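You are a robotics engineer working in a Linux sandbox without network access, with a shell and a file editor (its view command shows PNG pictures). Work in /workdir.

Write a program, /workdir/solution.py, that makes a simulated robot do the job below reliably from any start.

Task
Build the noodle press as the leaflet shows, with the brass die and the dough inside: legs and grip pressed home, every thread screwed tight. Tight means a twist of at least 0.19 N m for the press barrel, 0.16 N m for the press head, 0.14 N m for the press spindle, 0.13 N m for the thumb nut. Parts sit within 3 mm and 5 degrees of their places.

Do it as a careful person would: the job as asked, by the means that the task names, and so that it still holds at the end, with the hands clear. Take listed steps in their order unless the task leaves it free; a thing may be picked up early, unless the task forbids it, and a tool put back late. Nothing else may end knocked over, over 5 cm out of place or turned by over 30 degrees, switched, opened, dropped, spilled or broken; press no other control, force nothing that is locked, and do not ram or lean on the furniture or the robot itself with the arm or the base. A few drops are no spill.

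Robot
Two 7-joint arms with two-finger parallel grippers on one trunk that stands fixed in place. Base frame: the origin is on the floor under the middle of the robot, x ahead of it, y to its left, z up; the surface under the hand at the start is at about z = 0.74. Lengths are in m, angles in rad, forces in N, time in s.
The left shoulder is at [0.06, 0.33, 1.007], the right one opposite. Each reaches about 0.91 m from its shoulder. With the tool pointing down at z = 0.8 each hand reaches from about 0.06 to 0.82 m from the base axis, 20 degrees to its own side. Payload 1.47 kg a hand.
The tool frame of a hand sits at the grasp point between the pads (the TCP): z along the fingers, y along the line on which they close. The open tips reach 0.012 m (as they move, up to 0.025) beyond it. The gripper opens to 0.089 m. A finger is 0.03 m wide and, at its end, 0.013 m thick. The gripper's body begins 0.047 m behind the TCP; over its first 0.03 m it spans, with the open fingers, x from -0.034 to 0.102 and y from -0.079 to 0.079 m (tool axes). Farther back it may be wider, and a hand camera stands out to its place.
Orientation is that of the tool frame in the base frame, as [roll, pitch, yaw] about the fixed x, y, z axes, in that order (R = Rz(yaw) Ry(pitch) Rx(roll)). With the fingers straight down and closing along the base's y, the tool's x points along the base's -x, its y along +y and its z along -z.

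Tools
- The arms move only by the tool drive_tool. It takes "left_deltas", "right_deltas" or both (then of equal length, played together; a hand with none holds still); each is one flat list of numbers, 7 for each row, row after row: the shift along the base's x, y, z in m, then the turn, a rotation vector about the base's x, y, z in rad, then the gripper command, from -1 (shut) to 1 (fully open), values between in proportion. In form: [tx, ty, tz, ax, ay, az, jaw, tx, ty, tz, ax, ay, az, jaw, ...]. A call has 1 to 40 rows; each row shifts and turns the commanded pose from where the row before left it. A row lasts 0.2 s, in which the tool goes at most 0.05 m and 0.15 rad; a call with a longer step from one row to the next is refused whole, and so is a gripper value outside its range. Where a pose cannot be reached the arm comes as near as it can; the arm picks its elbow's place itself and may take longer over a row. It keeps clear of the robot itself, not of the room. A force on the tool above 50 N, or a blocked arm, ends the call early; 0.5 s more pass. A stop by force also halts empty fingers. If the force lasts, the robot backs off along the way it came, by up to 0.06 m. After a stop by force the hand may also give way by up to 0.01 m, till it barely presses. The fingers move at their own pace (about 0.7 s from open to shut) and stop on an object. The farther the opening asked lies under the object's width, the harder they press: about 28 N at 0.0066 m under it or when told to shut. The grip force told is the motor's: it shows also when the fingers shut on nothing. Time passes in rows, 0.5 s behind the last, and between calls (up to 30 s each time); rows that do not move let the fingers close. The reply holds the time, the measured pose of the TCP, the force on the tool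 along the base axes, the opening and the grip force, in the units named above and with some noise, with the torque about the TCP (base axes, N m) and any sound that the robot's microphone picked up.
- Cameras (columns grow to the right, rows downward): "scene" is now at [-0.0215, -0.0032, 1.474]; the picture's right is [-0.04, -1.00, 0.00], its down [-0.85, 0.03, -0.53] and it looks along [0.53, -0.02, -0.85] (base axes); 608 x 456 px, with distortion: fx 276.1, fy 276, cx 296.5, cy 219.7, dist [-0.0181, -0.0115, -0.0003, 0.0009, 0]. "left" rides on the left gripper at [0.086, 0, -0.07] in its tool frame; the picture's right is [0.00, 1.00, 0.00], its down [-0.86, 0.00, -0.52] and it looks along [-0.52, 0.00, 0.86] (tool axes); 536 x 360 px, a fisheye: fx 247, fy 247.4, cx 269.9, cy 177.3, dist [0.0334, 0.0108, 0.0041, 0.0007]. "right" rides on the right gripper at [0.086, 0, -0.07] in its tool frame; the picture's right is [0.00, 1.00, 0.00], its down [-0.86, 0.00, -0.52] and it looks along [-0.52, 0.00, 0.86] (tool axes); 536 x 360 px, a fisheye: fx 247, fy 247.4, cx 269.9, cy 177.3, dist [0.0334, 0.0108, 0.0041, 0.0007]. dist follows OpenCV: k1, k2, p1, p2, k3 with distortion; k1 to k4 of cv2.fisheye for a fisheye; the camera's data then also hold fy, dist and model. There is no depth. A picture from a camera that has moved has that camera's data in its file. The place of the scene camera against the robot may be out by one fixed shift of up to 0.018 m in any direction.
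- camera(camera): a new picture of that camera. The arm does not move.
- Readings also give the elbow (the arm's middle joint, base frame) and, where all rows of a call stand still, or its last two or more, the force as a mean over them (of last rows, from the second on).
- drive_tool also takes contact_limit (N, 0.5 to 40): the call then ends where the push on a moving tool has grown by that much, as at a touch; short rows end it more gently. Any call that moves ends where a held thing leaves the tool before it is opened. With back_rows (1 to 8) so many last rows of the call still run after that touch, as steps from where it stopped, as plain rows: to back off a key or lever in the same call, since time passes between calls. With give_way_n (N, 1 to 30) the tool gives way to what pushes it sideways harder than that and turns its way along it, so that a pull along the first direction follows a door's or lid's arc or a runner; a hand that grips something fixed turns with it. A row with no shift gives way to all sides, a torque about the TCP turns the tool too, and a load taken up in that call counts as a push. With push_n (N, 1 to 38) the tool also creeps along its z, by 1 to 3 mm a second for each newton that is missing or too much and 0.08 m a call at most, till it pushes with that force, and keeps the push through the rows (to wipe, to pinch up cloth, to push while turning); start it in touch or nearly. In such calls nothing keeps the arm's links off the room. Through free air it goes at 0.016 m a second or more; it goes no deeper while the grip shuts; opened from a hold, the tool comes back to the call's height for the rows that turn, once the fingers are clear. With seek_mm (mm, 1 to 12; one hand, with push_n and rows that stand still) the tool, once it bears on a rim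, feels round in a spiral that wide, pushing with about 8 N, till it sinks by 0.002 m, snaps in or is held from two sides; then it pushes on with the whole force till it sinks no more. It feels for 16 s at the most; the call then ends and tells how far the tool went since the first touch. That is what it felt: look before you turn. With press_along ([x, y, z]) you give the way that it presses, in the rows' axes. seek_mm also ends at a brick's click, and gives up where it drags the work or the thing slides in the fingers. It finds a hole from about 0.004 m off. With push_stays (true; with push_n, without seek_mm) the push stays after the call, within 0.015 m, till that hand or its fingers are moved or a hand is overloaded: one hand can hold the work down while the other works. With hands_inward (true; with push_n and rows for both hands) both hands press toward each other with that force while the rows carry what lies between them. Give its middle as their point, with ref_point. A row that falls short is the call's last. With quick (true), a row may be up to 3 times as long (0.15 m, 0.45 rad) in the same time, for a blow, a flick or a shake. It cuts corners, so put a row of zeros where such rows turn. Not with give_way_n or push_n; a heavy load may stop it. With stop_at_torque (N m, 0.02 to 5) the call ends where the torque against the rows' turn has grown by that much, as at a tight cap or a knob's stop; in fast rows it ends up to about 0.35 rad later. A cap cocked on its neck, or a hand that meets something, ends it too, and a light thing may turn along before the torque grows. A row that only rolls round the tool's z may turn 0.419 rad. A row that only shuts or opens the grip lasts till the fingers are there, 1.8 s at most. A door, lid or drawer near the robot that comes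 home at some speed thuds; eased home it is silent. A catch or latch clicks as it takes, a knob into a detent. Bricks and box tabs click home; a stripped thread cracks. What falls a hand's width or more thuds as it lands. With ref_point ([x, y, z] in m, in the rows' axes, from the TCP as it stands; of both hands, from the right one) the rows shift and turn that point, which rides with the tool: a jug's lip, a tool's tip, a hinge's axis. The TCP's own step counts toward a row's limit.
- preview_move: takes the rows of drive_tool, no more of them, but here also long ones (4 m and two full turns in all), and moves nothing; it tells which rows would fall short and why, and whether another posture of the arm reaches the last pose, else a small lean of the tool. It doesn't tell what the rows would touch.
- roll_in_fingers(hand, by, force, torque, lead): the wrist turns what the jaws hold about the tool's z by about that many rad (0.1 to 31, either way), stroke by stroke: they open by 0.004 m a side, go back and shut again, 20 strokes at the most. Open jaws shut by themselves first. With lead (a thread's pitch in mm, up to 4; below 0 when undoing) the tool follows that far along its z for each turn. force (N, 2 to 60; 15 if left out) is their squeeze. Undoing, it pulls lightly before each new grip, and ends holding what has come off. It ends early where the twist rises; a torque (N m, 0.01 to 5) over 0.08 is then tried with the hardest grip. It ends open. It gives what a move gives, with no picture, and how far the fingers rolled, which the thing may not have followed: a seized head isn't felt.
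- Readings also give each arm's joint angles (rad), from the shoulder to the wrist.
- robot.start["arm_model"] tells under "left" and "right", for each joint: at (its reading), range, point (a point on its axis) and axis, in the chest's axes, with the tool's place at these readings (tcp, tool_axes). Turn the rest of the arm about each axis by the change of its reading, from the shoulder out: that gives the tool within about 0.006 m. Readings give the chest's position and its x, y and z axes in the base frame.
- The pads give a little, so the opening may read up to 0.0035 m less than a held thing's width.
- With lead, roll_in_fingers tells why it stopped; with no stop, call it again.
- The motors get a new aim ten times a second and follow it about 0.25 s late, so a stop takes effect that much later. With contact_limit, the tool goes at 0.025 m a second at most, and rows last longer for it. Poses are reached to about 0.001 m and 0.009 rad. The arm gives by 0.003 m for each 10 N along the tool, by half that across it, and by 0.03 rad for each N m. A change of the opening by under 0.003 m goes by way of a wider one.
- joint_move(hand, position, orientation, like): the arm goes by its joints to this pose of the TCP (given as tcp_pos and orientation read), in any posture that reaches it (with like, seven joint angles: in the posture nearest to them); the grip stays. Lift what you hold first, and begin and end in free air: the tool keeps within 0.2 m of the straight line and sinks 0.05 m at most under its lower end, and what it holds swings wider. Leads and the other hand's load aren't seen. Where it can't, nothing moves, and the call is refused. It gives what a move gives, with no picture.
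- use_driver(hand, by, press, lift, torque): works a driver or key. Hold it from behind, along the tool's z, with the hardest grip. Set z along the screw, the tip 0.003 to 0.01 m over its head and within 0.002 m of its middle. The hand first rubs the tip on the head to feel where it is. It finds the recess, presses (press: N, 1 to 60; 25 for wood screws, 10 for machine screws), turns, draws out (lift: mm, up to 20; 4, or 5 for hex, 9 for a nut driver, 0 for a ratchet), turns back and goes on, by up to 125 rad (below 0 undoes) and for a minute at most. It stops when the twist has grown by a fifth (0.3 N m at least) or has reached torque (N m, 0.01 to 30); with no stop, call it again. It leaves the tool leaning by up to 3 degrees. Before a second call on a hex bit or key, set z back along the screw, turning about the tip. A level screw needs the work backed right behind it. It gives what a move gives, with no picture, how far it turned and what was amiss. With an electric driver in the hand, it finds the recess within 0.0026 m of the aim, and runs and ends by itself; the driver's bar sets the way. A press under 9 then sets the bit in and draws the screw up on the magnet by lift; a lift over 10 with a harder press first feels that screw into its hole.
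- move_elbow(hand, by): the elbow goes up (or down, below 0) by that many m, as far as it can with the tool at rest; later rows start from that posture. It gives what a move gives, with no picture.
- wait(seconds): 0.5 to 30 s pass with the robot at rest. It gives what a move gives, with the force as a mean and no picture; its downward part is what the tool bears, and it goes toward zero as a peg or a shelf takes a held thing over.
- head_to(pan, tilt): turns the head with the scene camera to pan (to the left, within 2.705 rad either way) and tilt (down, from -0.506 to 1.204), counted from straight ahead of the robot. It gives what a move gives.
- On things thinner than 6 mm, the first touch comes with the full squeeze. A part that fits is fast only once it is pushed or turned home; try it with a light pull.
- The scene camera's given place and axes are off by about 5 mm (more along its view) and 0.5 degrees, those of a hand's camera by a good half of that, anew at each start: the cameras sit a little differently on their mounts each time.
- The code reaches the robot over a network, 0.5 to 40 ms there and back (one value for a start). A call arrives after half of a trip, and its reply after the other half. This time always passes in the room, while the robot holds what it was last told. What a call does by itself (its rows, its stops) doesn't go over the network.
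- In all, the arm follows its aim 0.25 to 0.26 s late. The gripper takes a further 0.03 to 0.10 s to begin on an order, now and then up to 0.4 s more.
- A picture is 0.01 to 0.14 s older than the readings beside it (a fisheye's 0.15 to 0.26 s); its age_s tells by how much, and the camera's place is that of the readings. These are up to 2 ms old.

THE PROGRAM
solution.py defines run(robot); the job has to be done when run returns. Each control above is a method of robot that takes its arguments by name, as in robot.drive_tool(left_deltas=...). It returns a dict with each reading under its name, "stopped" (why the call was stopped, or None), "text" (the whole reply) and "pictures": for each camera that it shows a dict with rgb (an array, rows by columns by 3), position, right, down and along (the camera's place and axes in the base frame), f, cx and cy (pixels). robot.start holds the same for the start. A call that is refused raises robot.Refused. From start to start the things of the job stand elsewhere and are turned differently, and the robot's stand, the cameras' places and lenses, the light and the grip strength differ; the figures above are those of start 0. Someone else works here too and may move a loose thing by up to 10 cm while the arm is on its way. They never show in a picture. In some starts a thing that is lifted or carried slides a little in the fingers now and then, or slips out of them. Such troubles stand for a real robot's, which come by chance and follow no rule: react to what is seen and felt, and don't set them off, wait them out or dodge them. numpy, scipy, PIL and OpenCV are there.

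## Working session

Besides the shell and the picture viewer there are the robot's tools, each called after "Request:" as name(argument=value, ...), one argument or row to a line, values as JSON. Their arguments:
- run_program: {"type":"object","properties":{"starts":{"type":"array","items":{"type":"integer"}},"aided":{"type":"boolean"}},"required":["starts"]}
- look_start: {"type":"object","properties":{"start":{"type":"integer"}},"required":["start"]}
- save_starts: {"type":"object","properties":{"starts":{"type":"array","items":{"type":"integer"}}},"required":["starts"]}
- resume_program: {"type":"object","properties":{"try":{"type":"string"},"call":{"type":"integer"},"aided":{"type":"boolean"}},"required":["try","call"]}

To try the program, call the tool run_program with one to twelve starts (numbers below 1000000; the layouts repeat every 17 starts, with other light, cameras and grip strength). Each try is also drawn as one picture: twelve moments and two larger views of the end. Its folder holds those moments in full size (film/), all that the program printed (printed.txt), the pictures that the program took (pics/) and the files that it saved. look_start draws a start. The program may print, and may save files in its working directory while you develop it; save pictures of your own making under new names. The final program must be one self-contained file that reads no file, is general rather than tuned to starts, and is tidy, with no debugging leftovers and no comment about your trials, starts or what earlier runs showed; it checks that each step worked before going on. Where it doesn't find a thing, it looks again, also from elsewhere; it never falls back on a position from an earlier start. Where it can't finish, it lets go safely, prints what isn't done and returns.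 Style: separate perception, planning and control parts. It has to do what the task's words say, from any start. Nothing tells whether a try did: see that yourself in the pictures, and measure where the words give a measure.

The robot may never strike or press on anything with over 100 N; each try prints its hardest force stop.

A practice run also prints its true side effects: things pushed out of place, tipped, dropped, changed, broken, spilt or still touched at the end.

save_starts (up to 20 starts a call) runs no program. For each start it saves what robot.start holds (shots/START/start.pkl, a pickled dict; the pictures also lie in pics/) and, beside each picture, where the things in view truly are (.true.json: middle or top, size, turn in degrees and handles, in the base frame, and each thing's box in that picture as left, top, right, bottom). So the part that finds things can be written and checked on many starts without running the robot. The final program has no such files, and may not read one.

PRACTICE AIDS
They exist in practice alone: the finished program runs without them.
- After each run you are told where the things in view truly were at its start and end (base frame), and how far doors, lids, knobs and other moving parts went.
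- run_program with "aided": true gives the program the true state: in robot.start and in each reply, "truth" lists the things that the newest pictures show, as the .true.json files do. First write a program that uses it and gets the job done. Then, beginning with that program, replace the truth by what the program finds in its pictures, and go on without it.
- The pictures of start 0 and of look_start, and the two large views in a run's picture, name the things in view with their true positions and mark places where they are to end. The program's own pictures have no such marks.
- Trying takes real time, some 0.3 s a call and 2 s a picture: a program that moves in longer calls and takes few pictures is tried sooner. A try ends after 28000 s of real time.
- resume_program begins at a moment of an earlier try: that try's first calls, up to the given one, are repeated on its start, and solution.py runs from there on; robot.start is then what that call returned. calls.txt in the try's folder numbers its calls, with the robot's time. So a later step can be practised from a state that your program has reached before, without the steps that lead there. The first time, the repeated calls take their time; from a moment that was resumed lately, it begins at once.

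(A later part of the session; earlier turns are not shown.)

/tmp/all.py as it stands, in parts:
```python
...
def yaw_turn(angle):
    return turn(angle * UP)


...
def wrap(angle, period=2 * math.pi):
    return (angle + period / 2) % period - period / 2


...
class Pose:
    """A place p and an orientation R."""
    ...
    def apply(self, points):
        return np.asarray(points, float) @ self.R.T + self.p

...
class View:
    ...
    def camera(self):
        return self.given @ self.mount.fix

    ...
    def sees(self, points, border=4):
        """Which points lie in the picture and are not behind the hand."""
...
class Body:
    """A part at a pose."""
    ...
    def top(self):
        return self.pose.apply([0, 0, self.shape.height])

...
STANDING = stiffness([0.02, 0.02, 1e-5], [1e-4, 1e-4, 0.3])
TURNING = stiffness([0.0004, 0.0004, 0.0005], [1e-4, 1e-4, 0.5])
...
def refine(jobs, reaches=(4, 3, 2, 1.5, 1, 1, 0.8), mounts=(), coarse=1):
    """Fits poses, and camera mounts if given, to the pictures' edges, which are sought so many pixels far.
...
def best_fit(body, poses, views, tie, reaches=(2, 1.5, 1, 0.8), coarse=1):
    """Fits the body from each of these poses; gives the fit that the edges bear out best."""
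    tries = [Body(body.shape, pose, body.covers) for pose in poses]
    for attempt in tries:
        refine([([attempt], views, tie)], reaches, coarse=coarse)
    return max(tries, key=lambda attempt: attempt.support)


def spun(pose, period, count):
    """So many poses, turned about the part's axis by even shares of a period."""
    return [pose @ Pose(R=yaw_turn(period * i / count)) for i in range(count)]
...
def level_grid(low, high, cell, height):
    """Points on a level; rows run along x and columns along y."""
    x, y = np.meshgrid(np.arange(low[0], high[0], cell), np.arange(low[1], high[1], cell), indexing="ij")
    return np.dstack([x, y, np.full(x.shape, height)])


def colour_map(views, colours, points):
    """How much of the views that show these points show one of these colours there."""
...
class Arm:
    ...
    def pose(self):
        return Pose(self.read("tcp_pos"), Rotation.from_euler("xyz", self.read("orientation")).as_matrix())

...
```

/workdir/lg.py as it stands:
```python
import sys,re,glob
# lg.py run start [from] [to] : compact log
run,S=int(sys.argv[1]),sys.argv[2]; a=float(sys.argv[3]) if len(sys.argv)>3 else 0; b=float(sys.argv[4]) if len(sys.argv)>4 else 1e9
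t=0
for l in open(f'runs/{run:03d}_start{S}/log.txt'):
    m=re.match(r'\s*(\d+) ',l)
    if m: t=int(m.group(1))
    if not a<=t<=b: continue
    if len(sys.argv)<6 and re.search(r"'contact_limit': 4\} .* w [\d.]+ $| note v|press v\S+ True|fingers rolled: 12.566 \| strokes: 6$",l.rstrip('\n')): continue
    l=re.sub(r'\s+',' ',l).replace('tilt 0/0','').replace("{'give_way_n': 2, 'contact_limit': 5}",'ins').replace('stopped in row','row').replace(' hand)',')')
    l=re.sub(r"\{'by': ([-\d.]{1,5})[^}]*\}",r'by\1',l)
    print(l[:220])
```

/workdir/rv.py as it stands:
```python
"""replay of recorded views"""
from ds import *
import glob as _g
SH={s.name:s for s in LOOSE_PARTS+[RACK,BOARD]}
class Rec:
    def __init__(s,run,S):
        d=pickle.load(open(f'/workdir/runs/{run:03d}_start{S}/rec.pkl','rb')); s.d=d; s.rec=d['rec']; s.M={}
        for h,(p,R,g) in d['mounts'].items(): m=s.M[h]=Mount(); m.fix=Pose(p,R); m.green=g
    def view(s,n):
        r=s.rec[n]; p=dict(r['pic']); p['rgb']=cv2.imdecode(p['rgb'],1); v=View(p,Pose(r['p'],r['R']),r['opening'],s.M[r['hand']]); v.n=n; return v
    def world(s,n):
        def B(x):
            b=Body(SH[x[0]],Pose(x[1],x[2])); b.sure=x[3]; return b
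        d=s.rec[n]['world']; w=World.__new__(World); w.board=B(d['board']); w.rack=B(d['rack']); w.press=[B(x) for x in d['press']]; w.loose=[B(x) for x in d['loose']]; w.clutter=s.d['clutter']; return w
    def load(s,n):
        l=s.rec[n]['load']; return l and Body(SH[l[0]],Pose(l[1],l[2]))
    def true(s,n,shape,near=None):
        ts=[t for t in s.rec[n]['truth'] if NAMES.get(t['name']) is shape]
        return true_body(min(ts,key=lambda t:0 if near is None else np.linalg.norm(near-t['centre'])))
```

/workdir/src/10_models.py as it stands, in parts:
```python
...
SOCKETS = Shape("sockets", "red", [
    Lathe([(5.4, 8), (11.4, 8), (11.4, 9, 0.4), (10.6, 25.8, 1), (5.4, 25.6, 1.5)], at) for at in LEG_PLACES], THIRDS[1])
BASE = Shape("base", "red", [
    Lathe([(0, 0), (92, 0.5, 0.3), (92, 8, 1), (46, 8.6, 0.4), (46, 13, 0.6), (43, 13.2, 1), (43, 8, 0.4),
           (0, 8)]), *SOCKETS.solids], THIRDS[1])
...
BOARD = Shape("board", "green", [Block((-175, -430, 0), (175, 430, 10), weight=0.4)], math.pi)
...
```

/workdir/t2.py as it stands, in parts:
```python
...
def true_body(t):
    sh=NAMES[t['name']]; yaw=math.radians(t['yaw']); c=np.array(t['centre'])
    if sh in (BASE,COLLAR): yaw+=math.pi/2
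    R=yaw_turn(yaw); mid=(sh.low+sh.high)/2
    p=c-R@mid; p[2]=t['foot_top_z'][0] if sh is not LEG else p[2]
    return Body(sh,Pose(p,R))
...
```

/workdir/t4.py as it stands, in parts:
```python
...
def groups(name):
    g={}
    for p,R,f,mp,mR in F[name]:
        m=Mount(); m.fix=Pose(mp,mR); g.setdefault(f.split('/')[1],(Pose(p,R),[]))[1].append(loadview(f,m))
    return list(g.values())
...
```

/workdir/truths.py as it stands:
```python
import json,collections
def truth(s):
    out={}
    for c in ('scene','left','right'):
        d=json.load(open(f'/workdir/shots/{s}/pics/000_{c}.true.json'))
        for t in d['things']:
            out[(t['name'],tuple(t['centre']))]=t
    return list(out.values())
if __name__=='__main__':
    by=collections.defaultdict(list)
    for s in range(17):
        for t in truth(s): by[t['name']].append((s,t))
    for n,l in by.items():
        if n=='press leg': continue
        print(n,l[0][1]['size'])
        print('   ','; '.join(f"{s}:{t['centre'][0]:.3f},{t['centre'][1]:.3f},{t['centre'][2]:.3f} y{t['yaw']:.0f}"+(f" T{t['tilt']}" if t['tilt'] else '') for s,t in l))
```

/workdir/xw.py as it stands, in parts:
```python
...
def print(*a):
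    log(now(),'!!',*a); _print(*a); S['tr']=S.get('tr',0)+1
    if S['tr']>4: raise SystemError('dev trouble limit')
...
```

```bash
cd /workdir; grep -E "!!|==|END" runs/028_start61/log.txt | cut -c1-170; echo; grep -E "!!|END" runs/028_start57/log.txt runs/028_start60/log.txt runs/028_start54/log.txt| cut -c1-170
```

```text
 102 #42 == leg left final c-1.2 lean0 depth0 aside0 [0.58 0.26 0.81] -> [0.409 0.064 0.762] real 227
 135 #58 == leg left final c-1.2 lean0 depth0 aside0 [0.58 0.33 0.81] -> [ 0.466 -0.047  0.762] real 273
 162 #73 == leg left final c-1.2 lean0 depth0 aside0 [0.58 0.4  0.81] -> [0.534 0.057 0.762] real 318
 186 #89 == dish left final c0.7 lean0 depth0 aside0 [0.338 0.372 0.763] -> [0.47  0.024 0.76 ] real 366
 210 #104 == collar left final c-0.7 lean0 depth0 aside0 [0.38  0.21  0.758] -> [0.469 0.024 0.837] real 405
 226 !! INJECTED drop collar 7 15 [0.464 0.044 0.931]
 226 !! Fitting the collar: the collar slipped out of the fingers.
 277 #144 == collar left final c-0.7 lean0 depth0 aside0 [0.429 0.157 0.758] -> [0.469 0.024 0.837] real 504
 295 !! Fitting the collar: the collar slipped out of the fingers.
 352 #182 == collar left final c-0.7 lean0 depth0 aside0 [0.429 0.158 0.758] -> [0.47  0.024 0.837] real 605
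 385 #198 == brass die right final c0.9 lean0 depth0 aside0 [ 0.328 -0.11   0.759] -> [0.469 0.024 0.844] real 649
 411 #214 == barrel right final c-1.2 lean0 depth0 aside0 [ 0.579 -0.127  0.787] -> [0.469 0.025 0.851] real 691
 502 #232 == dough right final c0.7 lean0 depth0 aside0 [ 0.496 -0.181  0.77 ] -> [0.47  0.025 0.894] real 865
 519 !! Fitting the dough: the dough slipped out of the fingers.
 596 #286 == dough left final c0.7 lean0 depth0 aside0 [ 0.499 -0.112  0.77 ] -> [0.469 0.024 0.894] real 1011
 651 #316 == piston right final c1.5 lean0 depth0 aside0 [ 0.595 -0.42   0.76 ] -> [0.469 0.024 0.903] real 1102
 684 #336 == head right final c-1.2 lean0 depth0 aside0 [ 0.577 -0.234  0.768] -> [0.47  0.025 0.915] real 1151
 699 !! INJECTED drop head 4 19 [ 0.572 -0.2    1.001]
 699 !! Fitting the head: the head slipped out of the fingers.
 711 #352 == head right final c-1.2 lean0 depth0 aside0 [ 0.576 -0.233  0.768] -> [0.47  0.025 0.915] real 1189
 825 #372 == spindle left final c-1.2 lean0 depth0 aside0 [0.652 0.168 0.786] -> [0.469 0.024 0.929] real 1508
 846 !! INJECTED drop spindle 6 17 [0.591 0.099 1.034]
 846 !! Fitting the spindle: the spindle slipped out of the fingers.
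 861 #392 == spindle left final c1.3 lean-60 depth4 aside0 [0.628 0.129 0.759] -> [0.469 0.024 0.929] real 1570
 889 #405 == spindle right RELAY c-1.2 lean0 depth0 aside0 [0.47  0.024 0.975] -> [0.47  0.024 0.929] real 1613
1090 #432 == crank left final c1.8 lean0 depth0 aside0 [0.605 0.02  0.765] -> [0.469 0.024 0.988] real 1963
1108 !! INJECTED drop crank 15 23 [0.486 0.021 1.06 ]
1108 !! Fitting the crank: the crank slipped out of the fingers.
1143 #460 == crank right RELAY c2.7 lean-15 depth0 aside7 [0.538 0.037 0.777] -> [ 0.595 -0.115  0.751] real 2099
1188 !! Fitting the crank: there is no free way.
1188 !! Fitting the crank: there is no free way.
1188 !! Fitting the crank: there is no free way.
1188 !! Fitting the crank: there is no free way.
1188 !! Fitting the crank: there is no free way.
1188 !! Stopping: the crank could not be fitted.
1193 !! Not fitted: crank, thumb nut, grip
END 1193 real 2156

runs/028_start57/log.txt: 125 !! INJECTED drop leg 5 22 [0.599 0.335 0.93 ]
runs/028_start57/log.txt: 125 !! Fitting the leg: the leg slipped out of the fingers.
runs/028_start57/log.txt: 274 !! FAKE press shift
runs/028_start57/log.txt: 311 !! Fitting the collar: the base is not to be seen.
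runs/028_start57/log.txt: 463 !! INJECTED drop barrel 5 15 [0.56  0.044 0.971]
runs/028_start57/log.txt: 463 !! Fitting the barrel: the barrel slipped out of the fingers.
runs/028_start57/log.txt: 681 !! Fitting the piston: the piston slipped out of the fingers.
runs/028_start57/log.txt: 709 !! INJECTED drop piston 7 19 [ 0.52  -0.071  0.995]
runs/028_start57/log.txt: 709 !! Fitting the piston: the piston slipped out of the fingers.
runs/028_start57/log.txt: 929 !! INJECTED drop spindle 5 16 [0.397 0.181 1.046]
runs/028_start57/log.txt: 929 !! Fitting the spindle: the spindle slipped out of the fingers.
runs/028_start57/log.txt:1268 !! Fitting the thumb nut: the thumb nut slipped out of the fingers.
runs/028_start57/log.txt:1524 !! The noodle press is built.
runs/028_start57/log.txt:END 1524 real 2828
runs/028_start60/log.txt: 124 !! INJECTED drop leg 14 20 [0.494 0.183 0.851]
runs/028_start60/log.txt: 124 !! Fitting the leg: the leg slipped out of the fingers.
runs/028_start60/log.txt: 196 !! INJECTED drop leg 14 21 [0.494 0.058 0.868]
runs/028_start60/log.txt: 196 !! Fitting the leg: the leg slipped out of the fingers.
runs/028_start60/log.txt: 310 !! INJECTED drop dish 16 22 [0.543 0.068 0.82 ]
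runs/028_start60/log.txt: 310 !! Fitting the dish: the dish slipped out of the fingers.
runs/028_start60/log.txt: 409 !! INJECTED drop brass die 6 16 [0.589 0.057 0.928]
runs/028_start60/log.txt: 409 !! Fitting the brass die: the brass die slipped out of the fingers.
runs/028_start60/log.txt:1050 !! Fitting the thumb nut: there is no free way.
runs/028_start60/log.txt:1318 !! FAKE press shift
runs/028_start60/log.txt:1351 !! Fitting the grip: the base is not to be seen.
runs/028_start60/log.txt:1414 !! Fitting the grip: the base is not to be seen.
runs/028_start60/log.txt:1498 !! Fitting the grip: the base is not to be seen.
runs/028_start60/log.txt:1571 !! Fitting the grip: the base is not to be seen.
runs/028_start60/log.txt:1654 !! Fitting the grip: the base is not to be seen.
runs/028_start60/log.txt:1742 !! Fitting the grip: the base is not to be seen.
runs/028_start60/log.txt:1742 !! Stopping: the grip could not be fitted.
runs/028_start60/log.txt:1768 !! Not fitted: grip
runs/028_start60/log.txt:END 1768 real 3163
runs/028_start54/log.txt: 178 !! INJECTED drop leg 12 21 [ 0.367 -0.026  0.895]
runs/028_start54/log.txt: 178 !! Fitting the leg: the leg slipped out of the fingers.
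runs/028_start54/log.txt: 235 !! Fitting the leg: the leg slipped out of the fingers.
runs/028_start54/log.txt: 380 !! INJECTED drop dish 3 29 [0.379 0.309 0.911]
runs/028_start54/log.txt: 380 !! Fitting the dish: the dish slipped out of the fingers.
runs/028_start54/log.txt: 484 !! Fitting the barrel: the barrel slipped out of the fingers.
runs/028_start54/log.txt: 629 !! INJECTED drop dough 10 21 [ 0.43  -0.108  0.995]
runs/028_start54/log.txt: 629 !! Fitting the dough: the dough slipped out of the fingers.
runs/028_start54/log.txt: 693 !! FAKE press shift
runs/028_start54/log.txt:1161 !! INJECTED drop thumb nut 7 20 [ 0.335 -0.177  1.056]
runs/028_start54/log.txt:1161 !! Fitting the thumb nut: the thumb nut slipped out of the fingers.
runs/028_start54/log.txt:1204 !! Fitting the thumb nut: the thumb nut slipped out of the fingers.
runs/028_start54/log.txt:1566 !! The noodle press is built.
runs/028_start54/log.txt:END 1566 real 2811
```

```bash
cd /workdir; python3 lg.py 28 60 1020 1110 | cut -c1-200; python3 lg.py 28 61 1100 1200 | cut -c1-200; cat ds.py | head -40; cat mock.py
```

```text
 1045 confirm v83 thumb nut True s0.62 err[-0.1 -0. 0.1]  
 1049 closed w25.7 grip [-0.4 0. -0.5] 
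1050 !! Fitting the thumb nut: there is no free way. 
 1052 held v84 s0.64 [ 0.1 -0.2 0.5] [ 0.1 -0.6 0. ] nom err[-0. -0.3 -0.3] tilt 0/1 
 1055 #389 drive l {'contact_limit': 2} p [0.5717, -0.2302, 0.7813] F [0.2, 0.1, 1.0] w 0.0257 row 6 (left): touch 
1058 #391 == thumb nut left RELAY c0.3 lean15 depth4 aside0 [ 0.58 -0.239 0.758] -> [0.44 0.261 0.75 ] real 1978 
 1091 confirm v85 thumb nut True s0.69 err[ 0.8 -0.5 0. ]  
 1095 closed w25.4 grip [0.4 0. 0.5] 
 1104 held v86 s0.82 [-0.6 0.2 0.3] [ 0.1 -0.4 0. ] nom err[-0.2 0.4 0.1] tilt 0/1 
 1106 #403 drive l {'contact_limit': 2} p [0.4348, 0.2638, 0.7802] F [0.2, 0.0, 1.1] w 0.0254 row 6 (left): touch 
1109 #405 == thumb nut left final c-1.1 lean0 depth0 aside0 [0.44 0.261 0.758] -> [0.53 0.121 1.006] real 2035 
 1101 closed w21.5 grip [0. 0. 0.4] 
 1107 #440 drive l {} p [0.4854, 0.0212, 1.0596] F [-0.4, -1.1, 0.6] w 0.0417 heard: thud 
1108 !! INJECTED drop crank 15 23 [0.486 0.021 1.06 ] 
1108 !! Fitting the crank: the crank slipped out of the fingers. 
 1121 fitted v98,99,100 crank s0.22 shown 464 dz-6.4 tilt8 err[-40.3 -0.8 220.3] tilt 8/5 dyaw -169.9 
 1143 FIND v101,102,103 ['crank'] -> 1 
 crank s0.65 [0.538 0.037 0.777] err[ 1.2 -1.7 1.4] tilt 19/5 dyaw -0.7 
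1143 #460 == crank right RELAY c2.7 lean-15 depth0 aside7 [0.538 0.037 0.777] -> [ 0.595 -0.115 0.751] real 2099 
 1183 confirm v104 crank True s0.44 err[ 1.8 -1. 1.3] tilt 19/5 dyaw -0.9 
 1187 closed w23.1 grip [-0.3 0. 0.3] 
1188 !! Fitting the crank: there is no free way. 
1188 !! Fitting the crank: there is no free way. 
1188 !! Fitting the crank: there is no free way. 
1188 !! Fitting the crank: there is no free way. 
1188 !! Fitting the crank: there is no free way. 
1188 !! Stopping: the crank could not be fitted. 
1193 !! Not fitted: crank, thumb nut, grip 
END 1193 real 2156 
from vt import *
NAMES={'press base':BASE,'noodle dish':DISH,'three-armed collar':COLLAR,'brass die':DIE,'rice dough':DOUGH,'piston':PISTON,'crank':CRANK,'press leg':LEG,'press barrel':BARREL,'press head':HEAD,'press spindle':SPINDLE,'thumb nut':NUT,'wooden grip':GRIP,'steel die':STEEL_DIE}
SEEDS=[102,103,104,105,107,108,111,113,115,116]
def load(S,phase='first',run='015'):
    rec=[r for r in pickle.load(open(f'/workdir/runs/{run}_start{S}/rec.pkl','rb')) if r['phase']==phase]
    M={h:Mount() for h in HANDS}; V=[]; T=[]
    for r in rec:
        r['pic']['rgb']=cv2.imdecode(r['pic']['rgb'],1)
        for t in r['truth']:
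            if not any(u['name']==t['name'] and np.linalg.norm(np.array(u['centre'])-t['centre'])<0.02 for u in T): T.append(t)
        if r['hand']!='scene': V.append(View(r['pic'],Pose(r['p'],r['R']),r['opening'],M[r['hand']]))
    return V,T,(rec[-1]['pic'] if rec else None)
def true_body(t):
    sh=NAMES[t['name']]; yaw=math.radians(t['yaw']); c=np.array(t['centre'])
    if sh in (BASE,COLLAR): yaw+=math.pi/2
    R=yaw_turn(yaw); mid=(sh.low+sh.high)/2
    b=Body(sh,Pose(c-R@mid,R)); b.t=t; return b
def true_fixed(T):
    out=[]
    for n,sh in (('green board',BOARD),('wooden block',RACK)):
        t=[t for t in T if t['name']==n][0]; out.append(Body(sh,Pose(np.array(t['centre'])-[0,0,sh.height/2],yaw_turn(math.radians(t['yaw']+90)))))
    return out
"""kinematic dry run of planner + control, no vision"""
import glob,pickle,sys,time,traceback,io
exec(compile(''.join(open(f).read() for f in sorted(glob.glob('/workdir/src/*.py'))),'/tmp/all.py','exec'))
open('/tmp/all.py','w').write(''.join(open(f).read() for f in sorted(glob.glob('/workdir/src/*.py'))))
np.set_printoptions(precision=3,suppress=True,linewidth=160)
import truths
NAMES={'press base':BASE,'noodle dish':DISH,'three-armed collar':COLLAR,'brass die':DIE,'rice dough':DOUGH,'piston':PISTON,'crank':CRANK,'press leg':LEG,'press barrel':BARREL,'press head':HEAD,'press spindle':SPINDLE,'thumb nut':NUT,'wooden grip':GRIP,'steel die':STEEL_DIE}
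SH={s.name:s for s in LOOSE_PARTS}
def make_world(L):
    w=World.__new__(World)
    import os
    if os.path.exists(f'worlds/{L}.pkl'):
        d=pickle.load(open(f'worlds/{L}.pkl','rb'))
        w.board=Body(BOARD,Pose(*d['board'])); w.rack=Body(RACK,Pose(*d['rack'])); w.clutter=d['clutter']
        B=[Body(SH[n],Pose(p,R)) for n,p,R,_ in d['bodies']]
    else:
        T=truths.truth(L); B=[]
        legs=sorted([t['centre'] for t in T if t['name']=='press leg'],key=lambda c:c[1])
        m=np.array(legs[1]); yaw=math.atan2(legs[2][1]-legs[0][1],legs[2][0]-legs[0][0])-math.pi/2; R=yaw_turn(yaw)
        w.board=Body(BOARD,Pose((m+R@[-0.12,-0.31,0])*[1,1,0]+[0,0,0.74],R)); w.rack=Body(RACK,Pose((m+R@[0,-0.035,0])*[1,1,0]+[0,0,0.75],R))
        d=pickle.load(open('worlds/0.pkl','rb')); w.clutter=w.board.pose.apply(Pose(*d['board']).local(d['clutter']))
        for t in T:
            if t['name'] not in NAMES: continue
            sh=NAMES[t['name']]; yaw=math.radians(t['yaw']); c=np.array(t['centre'])
            if sh in (BASE,COLLAR): yaw+=math.pi/2
            R=yaw_turn(yaw)
            if t['tilt']>3:
                l=w.board.pose.local(c); e=np.abs(l[:2])-BOARD.high[:2]; k=e.argmax(); o=w.board.pose.R[:,k]*np.sign(l[k])
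                R=turn(np.cross(UP,o)*math.radians(t['tilt']))@R
            B.append(Body(sh,Pose(c-R@((sh.low+sh.high)/2),R)))
    for b in B:
        b.sure=True
    w.press=[b for b in B if b.shape is BASE]; w.loose=[b for b in B if b.shape is not BASE]
    return w
class Mock:
    class Refused(Exception): pass
    def __init__(s,L):
        s.start=pickle.load(open(f'shots/{L}/start.pkl','rb')); s.r={k:v for k,v in s.start.items() if k.startswith(('left_','right_','time'))}
        s.K={h:Kinematics(s.start,h) for h in HANDS}; s.b=None; s.bad=0
    def pose(s,h): return Pose(s.r[h+'_tcp_pos'],Rotation.from_euler('xyz',s.r[h+'_orientation']).as_matrix())
    def set(s,h,P,q):
        s.r[h+'_tcp_pos']=P.p; s.r[h+'_orientation']=Rotation.from_matrix(P.R).as_euler('xyz')
        if q is not None: s.r[h+'_joint angles']=q
    def reply(s,stopped=None,text=''): return dict(s.r,stopped=stopped,text=text)
    def drive_tool(s,left_deltas=None,right_deltas=None,**o):
        h='left' if left_deltas else 'right'; rows=np.array(left_deltas or right_deltas).reshape(-1,7); assert len(rows)<=40
        P=s.pose(h); q=s.r[h+'_joint angles']; arm=s.b.arms[HANDS.index(h)]
        for r in rows:
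            assert np.linalg.norm(r[:3])<=0.05 and np.linalg.norm(r[3:6])<=0.15,r
            P=Pose(P.p+r[:3],turn(r[3:6])@P.R); n=s.K[h].solve(P,q)
            if n is None: s.bad+=1
            else: q=n
        if o.get('contact_limit')==5 and not arm.load: P=P.raised(0.006)
        s.set(h,P,q); w=(rows[-1,6]+1)/2*0.089
        if w<0.001 and s.width: w=s.width
        s.r[h+'_opening']=w; s.r['time']+=0.2*len(rows)+0.5
        return s.reply(text='heard: snap\n' if arm.load and arm.load.shape in (LEG,GRIP) and 'give_way_n' in o else '')
    def joint_move(s,hand,position,orientation,like):
        s.r['time']+=1+np.abs(np.array(like)-s.r[hand+'_joint angles']).max()
        s.set(hand,Pose(position,Rotation.from_euler('xyz',orientation).as_matrix()),np.array(like)); return s.reply()
    def roll_in_fingers(s,hand,**k):
        s.r[hand+'_opening']=s.width+0.008; return s.reply('twist','fingers rolled: 5.0\n')
Arm.look=lambda s:None
World.confirm=lambda s,b,v:True
World.locate_press=lambda s,v,h=():True
_so=World.seat_of; World.seat_of=lambda s,step,v=(),h=():_so(s,step)
World.measure_turn=lambda *a:None
def mf(s,b,step,v):
    x=Body(b.shape,b.pose); x.support=1; return x
World.measure_fitted=mf
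def measure_grip(b,g,v,k): return g
def job(L):
    out=io.StringIO(); r=Mock(L); b=Builder(r); r.b=b; t0=time.time()
    P=lambda *a:print(*a,file=out)
    b.survey(); b.world=make_world(L); b.planner=Planner(b.world,b.arms)
    P('LAYOUT',L,'missing',[s.name for s in b.world.missing()],'survey t',round(r.r['time']))
    for s in b.world.missing():
        if s is not STEEL_DIE: P('  !! skip');return out.getvalue()
    for a in b.arms: b.look_round(b.world.press[0].pose.p,a)
    lg=b.let_go; b.let_go=lambda a:(setattr(r,'width',0),lg(a))[1]
    ap=b.approach
    b.doubt=lambda body:setattr(body,'sure',True)
    def approach(m):
        r.width=m.grasp.width
        line.append(f"{m.arm.hand[0]}{'' if m.final else '*'} c{m.cost:.1f}"+(f" l{math.degrees(m.grasp.lean):.0f}" if m.grasp.lean else '')+(f" d{m.grasp.kind[3]*1e3:.0f}" if m.grasp.kind[3] else '')+(' aside' if m.grasp.kind[4] else '')+(' lying' if m.target.tilt>0.1 else ''))
        return ap(m)
    b.approach=approach; L_=[]
    for step in STEPS:
        line=[]; t=time.time(); bad=r.bad
        try: b.fit(step)
        except Exception as e:
            P('  !!',step.shape.name,line,repr(e),'' if isinstance(e,Trouble) else traceback.format_exc())
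            for a in b.arms: a.load=None
            c=b.world.loose_parts(step.shape)
            if c: b.world.loose.remove(c[0])
            b.world.press.append(Body(step.shape,b.world.seat_of(step)))
        L_.append(f"{step.shape.name}[{','.join(line)}]"+(f'{time.time()-t:.0f}s' if time.time()-t>6 else '')+(f' BAD{r.bad-bad}' if r.bad>bad else ''))
    b.stand_clear()
    P('  ',' '.join(L_)); P('   robot s',round(r.r['time']),'cpu',round(time.time()-t0))
if __name__=='__main__':
    from multiprocessing import Pool
    cv2.setNumThreads(1)
    with Pool(2) as p:
        for o in p.imap(job,[int(a) for a in sys.argv[1:]] or range(17)): print(o,end='',flush=True)
```

```bash
cd /workdir; export OMP_NUM_THREADS=1 OPENBLAS_NUM_THREADS=1; cat > g16.py <<'E'
from rv import *
for d in sorted(glob.glob('runs/02[5-8]_start*')):
    if not glob.glob(d+'/rec.pkl'): continue
    R=Rec(int(d[5:8]),int(d.split('start')[1])); last=None; out=[]
    for n,r in enumerate(R.rec):
        if not r['world'] or not any(x[0]=='dish' for x in r['world']['press']): continue
        T={t['name']:t for t in r['truth']}
        b=true_body(T['press base']).pose.p; c=np.array(T['noodle dish']['centre']); o=tuple(np.round((c-b)*1e3,0)), T['noodle dish']['tilt']
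        if last is None or np.abs(np.array(o[0])-last[0]).max()>1 or abs(o[1]-last[1])>1: out.append((n,round(r['time']),[int(x) for x in o[0]],o[1])); last=o
    print(d[5:],out)
E
python3 g16.py; cat vt.py | head -60
```

```text
025_start18 [(30, 224, [0, 0, 23], 0)]
025_start19 [(30, 218, [0, 0, 23], 0)]
025_start20 [(30, 222, [0, 1, 23], 0)]
025_start21 [(30, 215, [0, 0, 23], 0)]
025_start23 [(33, 228, [1, -1, 23], 0)]
025_start26 [(30, 219, [1, 1, 23], 0)]
025_start30 [(30, 220, [0, 0, 23], 0)]
025_start31 [(30, 228, [1, 0, 23], 0)]
026_start27 [(33, 226, [0, -1, 23], 0)]
026_start28 [(30, 218, [0, -1, 23], 0)]
026_start29 [(30, 216, [2, 0, 23], 0)]
026_start32 [(34, 230, [0, -1, 23], 0)]
026_start34 [(30, 216, [0, 0, 23], 0)]
026_start41 [(30, 217, [0, -1, 23], 0)]
026_start50 [(30, 210, [-1, 0, 23], 0)]
027_start37 [(30, 216, [0, 0, 23], 0)]
027_start39 [(30, 211, [-1, 1, 23], 0)]
027_start42 [(30, 220, [0, 0, 23], 0)]
027_start45 [(30, 222, [0, -1, 23], 0)]
027_start46 [(30, 215, [0, 0, 23], 0)]
027_start47 [(30, 210, [0, 0, 23], 0)]
027_start51 [(30, 215, [-1, -1, 23], 0)]
027_start53 [(30, 215, [-1, -1, 23], 0)]
028_start52 [(34, 241, [0, 1, 23], 0)]
028_start54 [(57, 421, [0, -1, 23], 0)]
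028_start55 [(30, 208, [1, 0, 23], 0)]
028_start57 [(37, 269, [0, 0, 23], 0)]
028_start58 [(34, 245, [0, -1, 23], 0)]
028_start60 [(48, 372, [1, 0, 23], 0)]
028_start61 [(30, 216, [-1, -1, 23], 0), (98, 1114, [-22, -12, 27], 0)]
028_start65 [(73, 568, [1, -1, 23], 0)]
"""dev tools on top of the sources"""
import glob,json,pickle,re,sys,time
exec(''.join(open(f).read() for f in sorted(glob.glob('/workdir/src/[0-3]*.py'))))
np.set_printoptions(precision=4,suppress=True,linewidth=160)
DOWN=np.array([[-1.,0,0],[0,1,0],[0,0,-1]])
CAMPOSE=Pose([0.086,0,-0.07],np.array([[0,1,0],[-0.8558,0,-0.5173],[-0.5173,0,0.8558]]).T)
def loadview(f,mount,opening=0.089):
    f=f[:-4] if f.endswith('.png') else f
    p=json.load(open(f+'.json')); p['rgb']=cv2.imread(f+'.png')[:,:,::-1].copy()
    v=View(p,Pose(),opening,mount); v.tool=v.given@CAMPOSE.inverse(); v.name=f; return v
def overlay(v,bodies,centre=None,half=None,size=400,gain=1.3,draw=True):
    b=bodies[0]; c=v.project(b.middle if centre is None else np.array(centre))
    if half is None:
        pp=v.project(b.points()); half=max(12,np.abs(pp-c).max()*1.15)
    s=size/(2*half)
    M=np.array([[-s,0,size/2+s*c[0]],[0,-s,size/2+s*c[1]]])
    im=cv2.warpAffine(np.clip(v.rgb[:,:,::-1]*gain,0,255).astype(np.uint8),M,(size,size),flags=cv2.INTER_CUBIC)
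    for b in bodies if draw else ():
        pts=b.outline(v)[0]
        for q in v.project(b.pose.apply(pts))@M[:,:2].T+M[:,2]:
            cv2.circle(im,(int(q[0]*16),int(q[1]*16)),12,(255,0,255),-1,cv2.LINE_AA,4)
    return im
def sheet(ims,f='/workdir/m1.png',n=5):
    ims=list(ims)
    while len(ims)%n and len(ims)>n: ims.append(ims[0]*0)
    cv2.imwrite(f,np.vstack([np.hstack(ims[i:i+n]) for i in range(0,len(ims),n)]))
def tune(pairs,reach=1.2):
    """per circle: suggested radius and height changes from the residuals of (body,view) pairs"""
    acc={}
    sh=pairs[0][0].shape
    names=[]
    for si,so in enumerate(sh.solids):
        if isinstance(so,Lathe): names+=[(f'L({r*1e3:.1f},{z*1e3:.1f})',so.at) for (r,z),w in zip(so.outline,so.weights) if w]
        else: names+=[(None,None)]*12
    fl=sh.samples()[4]
    for b,v in pairs:
        o=b.outline(v)
        if len(o[0])<4: continue
        m=Match(v,b,o,reach); sl=m.slopes@b.pose.R
        for i,n in enumerate(m.numbers):
            if n>=0:
                key,at=names[n]
                if key is None: continue
            else: at=fl[-1-n,:2]; key=f'F r={fl[-1-n,2]*1e3:.0f} z~{round(fl[-1-n,3]*100)*10}'
            rad=unit(o[0][i,:2]-at)
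            acc.setdefault(key,[]).append((sl[i,:2]@rad,sl[i,2],m.offsets[i],m.trust[i],m.agreement[i]))
    for k,a in acc.items():
        a=np.array(a); J=a[:,:2]*1e-3; w=a[:,3]
        if k[0]=='F': J[:,1]=0
        x=np.linalg.solve(J.T@(J*w[:,None])+np.eye(2)*0.5,J.T@(w*a[:,2]))
        print(f'   {k:20s} n={len(a):4d} dr={x[0]:+.2f} dz={x[1]:+.2f} agree={a[:,4].mean():.2f}')
```

```bash
cd /workdir; export OMP_NUM_THREADS=1 OPENBLAS_NUM_THREADS=1; cp -r src src_bak_1950; cat ed.py; cat > g17.py <<'E'
from rv import *
from multiprocessing import Pool
def find_base(views, board, covers=()):
    cell, radius = 0.003, BASE.high[0]
    points = board.pose.apply(level_grid(BOARD.low, BOARD.high, cell, BOARD.height + 0.008))
    beyond = np.hypot(*np.mgrid[-36:37, -36:37]) * cell - radius
    rim = -np.sign(beyond) * (np.abs(beyond) < 0.012)
    scores = cv2.filter2D(colour_map(views, ("red",), points), -1, rim / np.sum(rim > 0), borderType=cv2.BORDER_CONSTANT)
    middle = points.reshape(-1, 3)[scores.argmax()]
    base = Body(BASE, Pose([*middle[:2], board.top[2]]))
    views = sorted((view for view in views if view.sees(middle[None])[0]), key=lambda view: np.linalg.norm(view.camera.p - middle))
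    p0=base.pose.p.copy()
    refine([([base], views[:6], STANDING)], (2.5, 2, 1.5, 1), coarse=2)
    sockets = best_fit(Body(SOCKETS, base.pose), spun(base.pose, BASE.period, 30), views[:4], TURNING, (2.5, 2, 1.5, 1))
    return best_fit(base, [Pose(base.pose.p, yaw_turn(sockets.pose.yaw))], views[:6], STANDING),scores.max(),p0,sockets.support
def job(a):
    R=Rec(*a); out=[]; groups=[]; 
    for n,r in enumerate(R.rec):
        if 'survey' in r['where'][-1:]:
            if groups and groups[-1][-1]==n-1: groups[-1].append(n)
            else: groups.append([n])
    for g in groups:
        vs=[R.view(n) for n in g]; n=g[-1]+(not R.rec[g[-1]]['world']); w=R.world(n)
        if g[0]==0:
            fix={h:m.fix for h,m in R.M.items()}
            for m in R.M.values(): m.fix=Pose()
        b,s,p0,ss=find_base(vs,w.board); t=R.true(n,BASE)
        if g[0]==0:
            for h,m in R.M.items(): m.fix=fix[h]
        out.append(f"{a[1]} v{g[0]} n{len(w.press)} sc{s:.2f} s{b.support:.2f}/{ss:.2f} {np.linalg.norm((p0-t.pose.p)[:2])*1e3:.1f} {np.linalg.norm((b.pose.p-t.pose.p)[:2])*1e3:.1f} y{math.degrees(wrap(b.pose.yaw-t.pose.yaw,BASE.period)):.1f}")
    return out
if __name__=='__main__':
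  jobs=[(int(d[5:8]),int(d.split('start')[1])) for d in sorted(glob.glob('runs/02[5-8]_start*')) if glob.glob(d+'/rec.pkl')]
  with Pool(2) as p:
    for o in p.imap(job,jobs): print(' | '.join(o))
E
time python3 g17.py
```

```text
def sub(f,a,b):
    f='/workdir/src/'+f if '/' not in f and f[0].isdigit() else f
    s=open(f).read(); assert s.count(a)==1,(f,a,s.count(a)); open(f,'w').write(s.replace(a,b))
def between(f,a,b,new):
    f='/workdir/src/'+f if '/' not in f and f[0].isdigit() else f
    s=open(f).read(); assert s.count(a)==1,(f,a,s.count(a)); i=s.index(a); j=s.index(b,i) if b else len(s); open(f,'w').write(s[:i]+new+s[j:])
18 v0 n1 sc0.73 s0.62/0.60 2.1 3.0 y-0.1
19 v0 n1 sc0.66 s0.49/0.58 0.6 1.3 y0.9
20 v0 n1 sc0.74 s0.64/0.64 3.0 3.6 y0.2
21 v0 n1 sc0.72 s0.55/0.53 2.9 2.1 y0.1
23 v0 n1 sc0.46 s0.38/0.42 6.9 8.0 y0.1 | 23 v64 n13 sc0.62 s0.51/0.42 1.3 0.4 y1.4 | 23 v88 n13 sc0.59 s0.50/0.45 1.3 0.9 y0.4
26 v0 n1 sc0.77 s0.49/0.45 0.8 0.5 y2.2
30 v0 n1 sc0.74 s0.65/0.61 2.7 3.1 y-0.1 | 30 v47 n10 sc0.64 s0.55/0.41 1.5 0.3 y-0.2
31 v0 n1 sc0.61 s0.51/0.51 2.1 1.0 y-0.0
27 v0 n1 sc0.69 s0.50/0.47 2.2 0.7 y-0.8
28 v0 n1 sc0.57 s0.55/0.53 2.9 2.7 y0.4
29 v0 n1 sc0.71 s0.57/0.61 1.4 2.3 y0.3 | 29 v67 n13 sc0.65 s0.56/0.42 1.5 0.6 y-0.5 | 29 v88 n13 sc0.66 s0.58/0.42 1.5 0.8 y-0.7
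32 v0 n1 sc0.72 s0.59/0.53 1.4 1.9 y-0.1
34 v0 n1 sc0.77 s0.65/0.67 2.2 0.5 y-0.2
41 v0 n1 sc0.71 s0.66/0.57 4.5 4.3 y-0.7
50 v0 n1 sc0.77 s0.63/0.64 1.5 0.9 y-0.6
37 v0 n1 sc0.75 s0.65/0.63 2.0 2.2 y0.1
39 v0 n1 sc0.72 s0.54/0.56 1.1 1.1 y0.3
42 v0 n1 sc0.72 s0.58/0.54 3.7 3.3 y-0.0
45 v0 n1 sc0.57 s0.53/0.52 2.7 2.3 y-0.6
46 v0 n1 sc0.75 s0.57/0.61 1.4 2.3 y0.4
47 v0 n1 sc0.78 s0.66/0.70 0.2 1.7 y-0.3
51 v0 n1 sc0.73 s0.57/0.55 1.7 1.7 y0.1
53 v0 n1 sc0.67 s0.55/0.54 3.4 4.7 y-0.6
52 v0 n1 sc0.79 s0.70/0.65 0.6 1.6 y0.1
54 v0 n1 sc0.81 s0.76/0.76 1.9 2.2 y0.1 | 54 v32 n3 sc0.77 s0.70/0.58 2.9 1.2 y-0.1 | 54 v81 n9 sc0.57 s0.57/0.42 2.9 0.8 y1.0 | 54 v111 n13 sc0.64 s0.58/0.48 2.9 1.2 y-0.2
55 v0 n1 sc0.69 s0.52/0.51 0.5 0.6 y0.2
57 v0 n1 sc0.64 s0.41/0.38 3.7 2.8 y-0.8 | 57 v39 n5 sc0.71 s0.62/0.47 1.3 1.2 y0.1 | 57 v48 n5 sc0.64 s0.60/0.48 1.3 0.9 y0.3 | 57 v83 n9 sc0.66 s0.52/0.38 1.3 0.5 y1.0
58 v0 n1 sc0.78 s0.62/0.57 1.0 1.6 y-0.1
60 v0 n1 sc0.70 s0.49/0.45 3.0 1.9 y-0.1 | 60 v92 n14 sc0.59 s0.63/0.46 1.0 0.6 y-0.1 | 60 v101 n14 sc0.57 s0.64/0.51 1.0 0.4 y-0.1 | 60 v108 n14 sc0.63 s0.56/0.44 1.0 0.8 y-0.0 | 60 v122 n14 sc0.54 s0.64/0.53 1.0 1.4 y-0.2 | 60 v129 n14 sc0.64 s0.56/0.43 1.0 0.4 y-0.2 | 60 v147 n14 sc0.56 s0.62/0.52 1.0 0.2 y0.0
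61 v0 n1 sc0.72 s0.56/0.55 0.3 1.6 y-0.3 | 61 v41 n5 sc0.74 s0.60/0.43 0.5 1.1 y0.3
65 v0 n1 sc0.60 s0.47/0.42 2.2 0.8 y0.1 | 65 v38 n2 sc0.68 s0.62/0.55 2.5 0.3 y-0.4 | 65 v85 n5 sc0.58 s0.50/0.33 2.5 0.2 y0.6 | 65 v103 n5 sc0.63 s0.52/0.35 2.5 0.2 y-0.6
real	1m18.350s
user	2m17.305s
sys	0m10.878s
```

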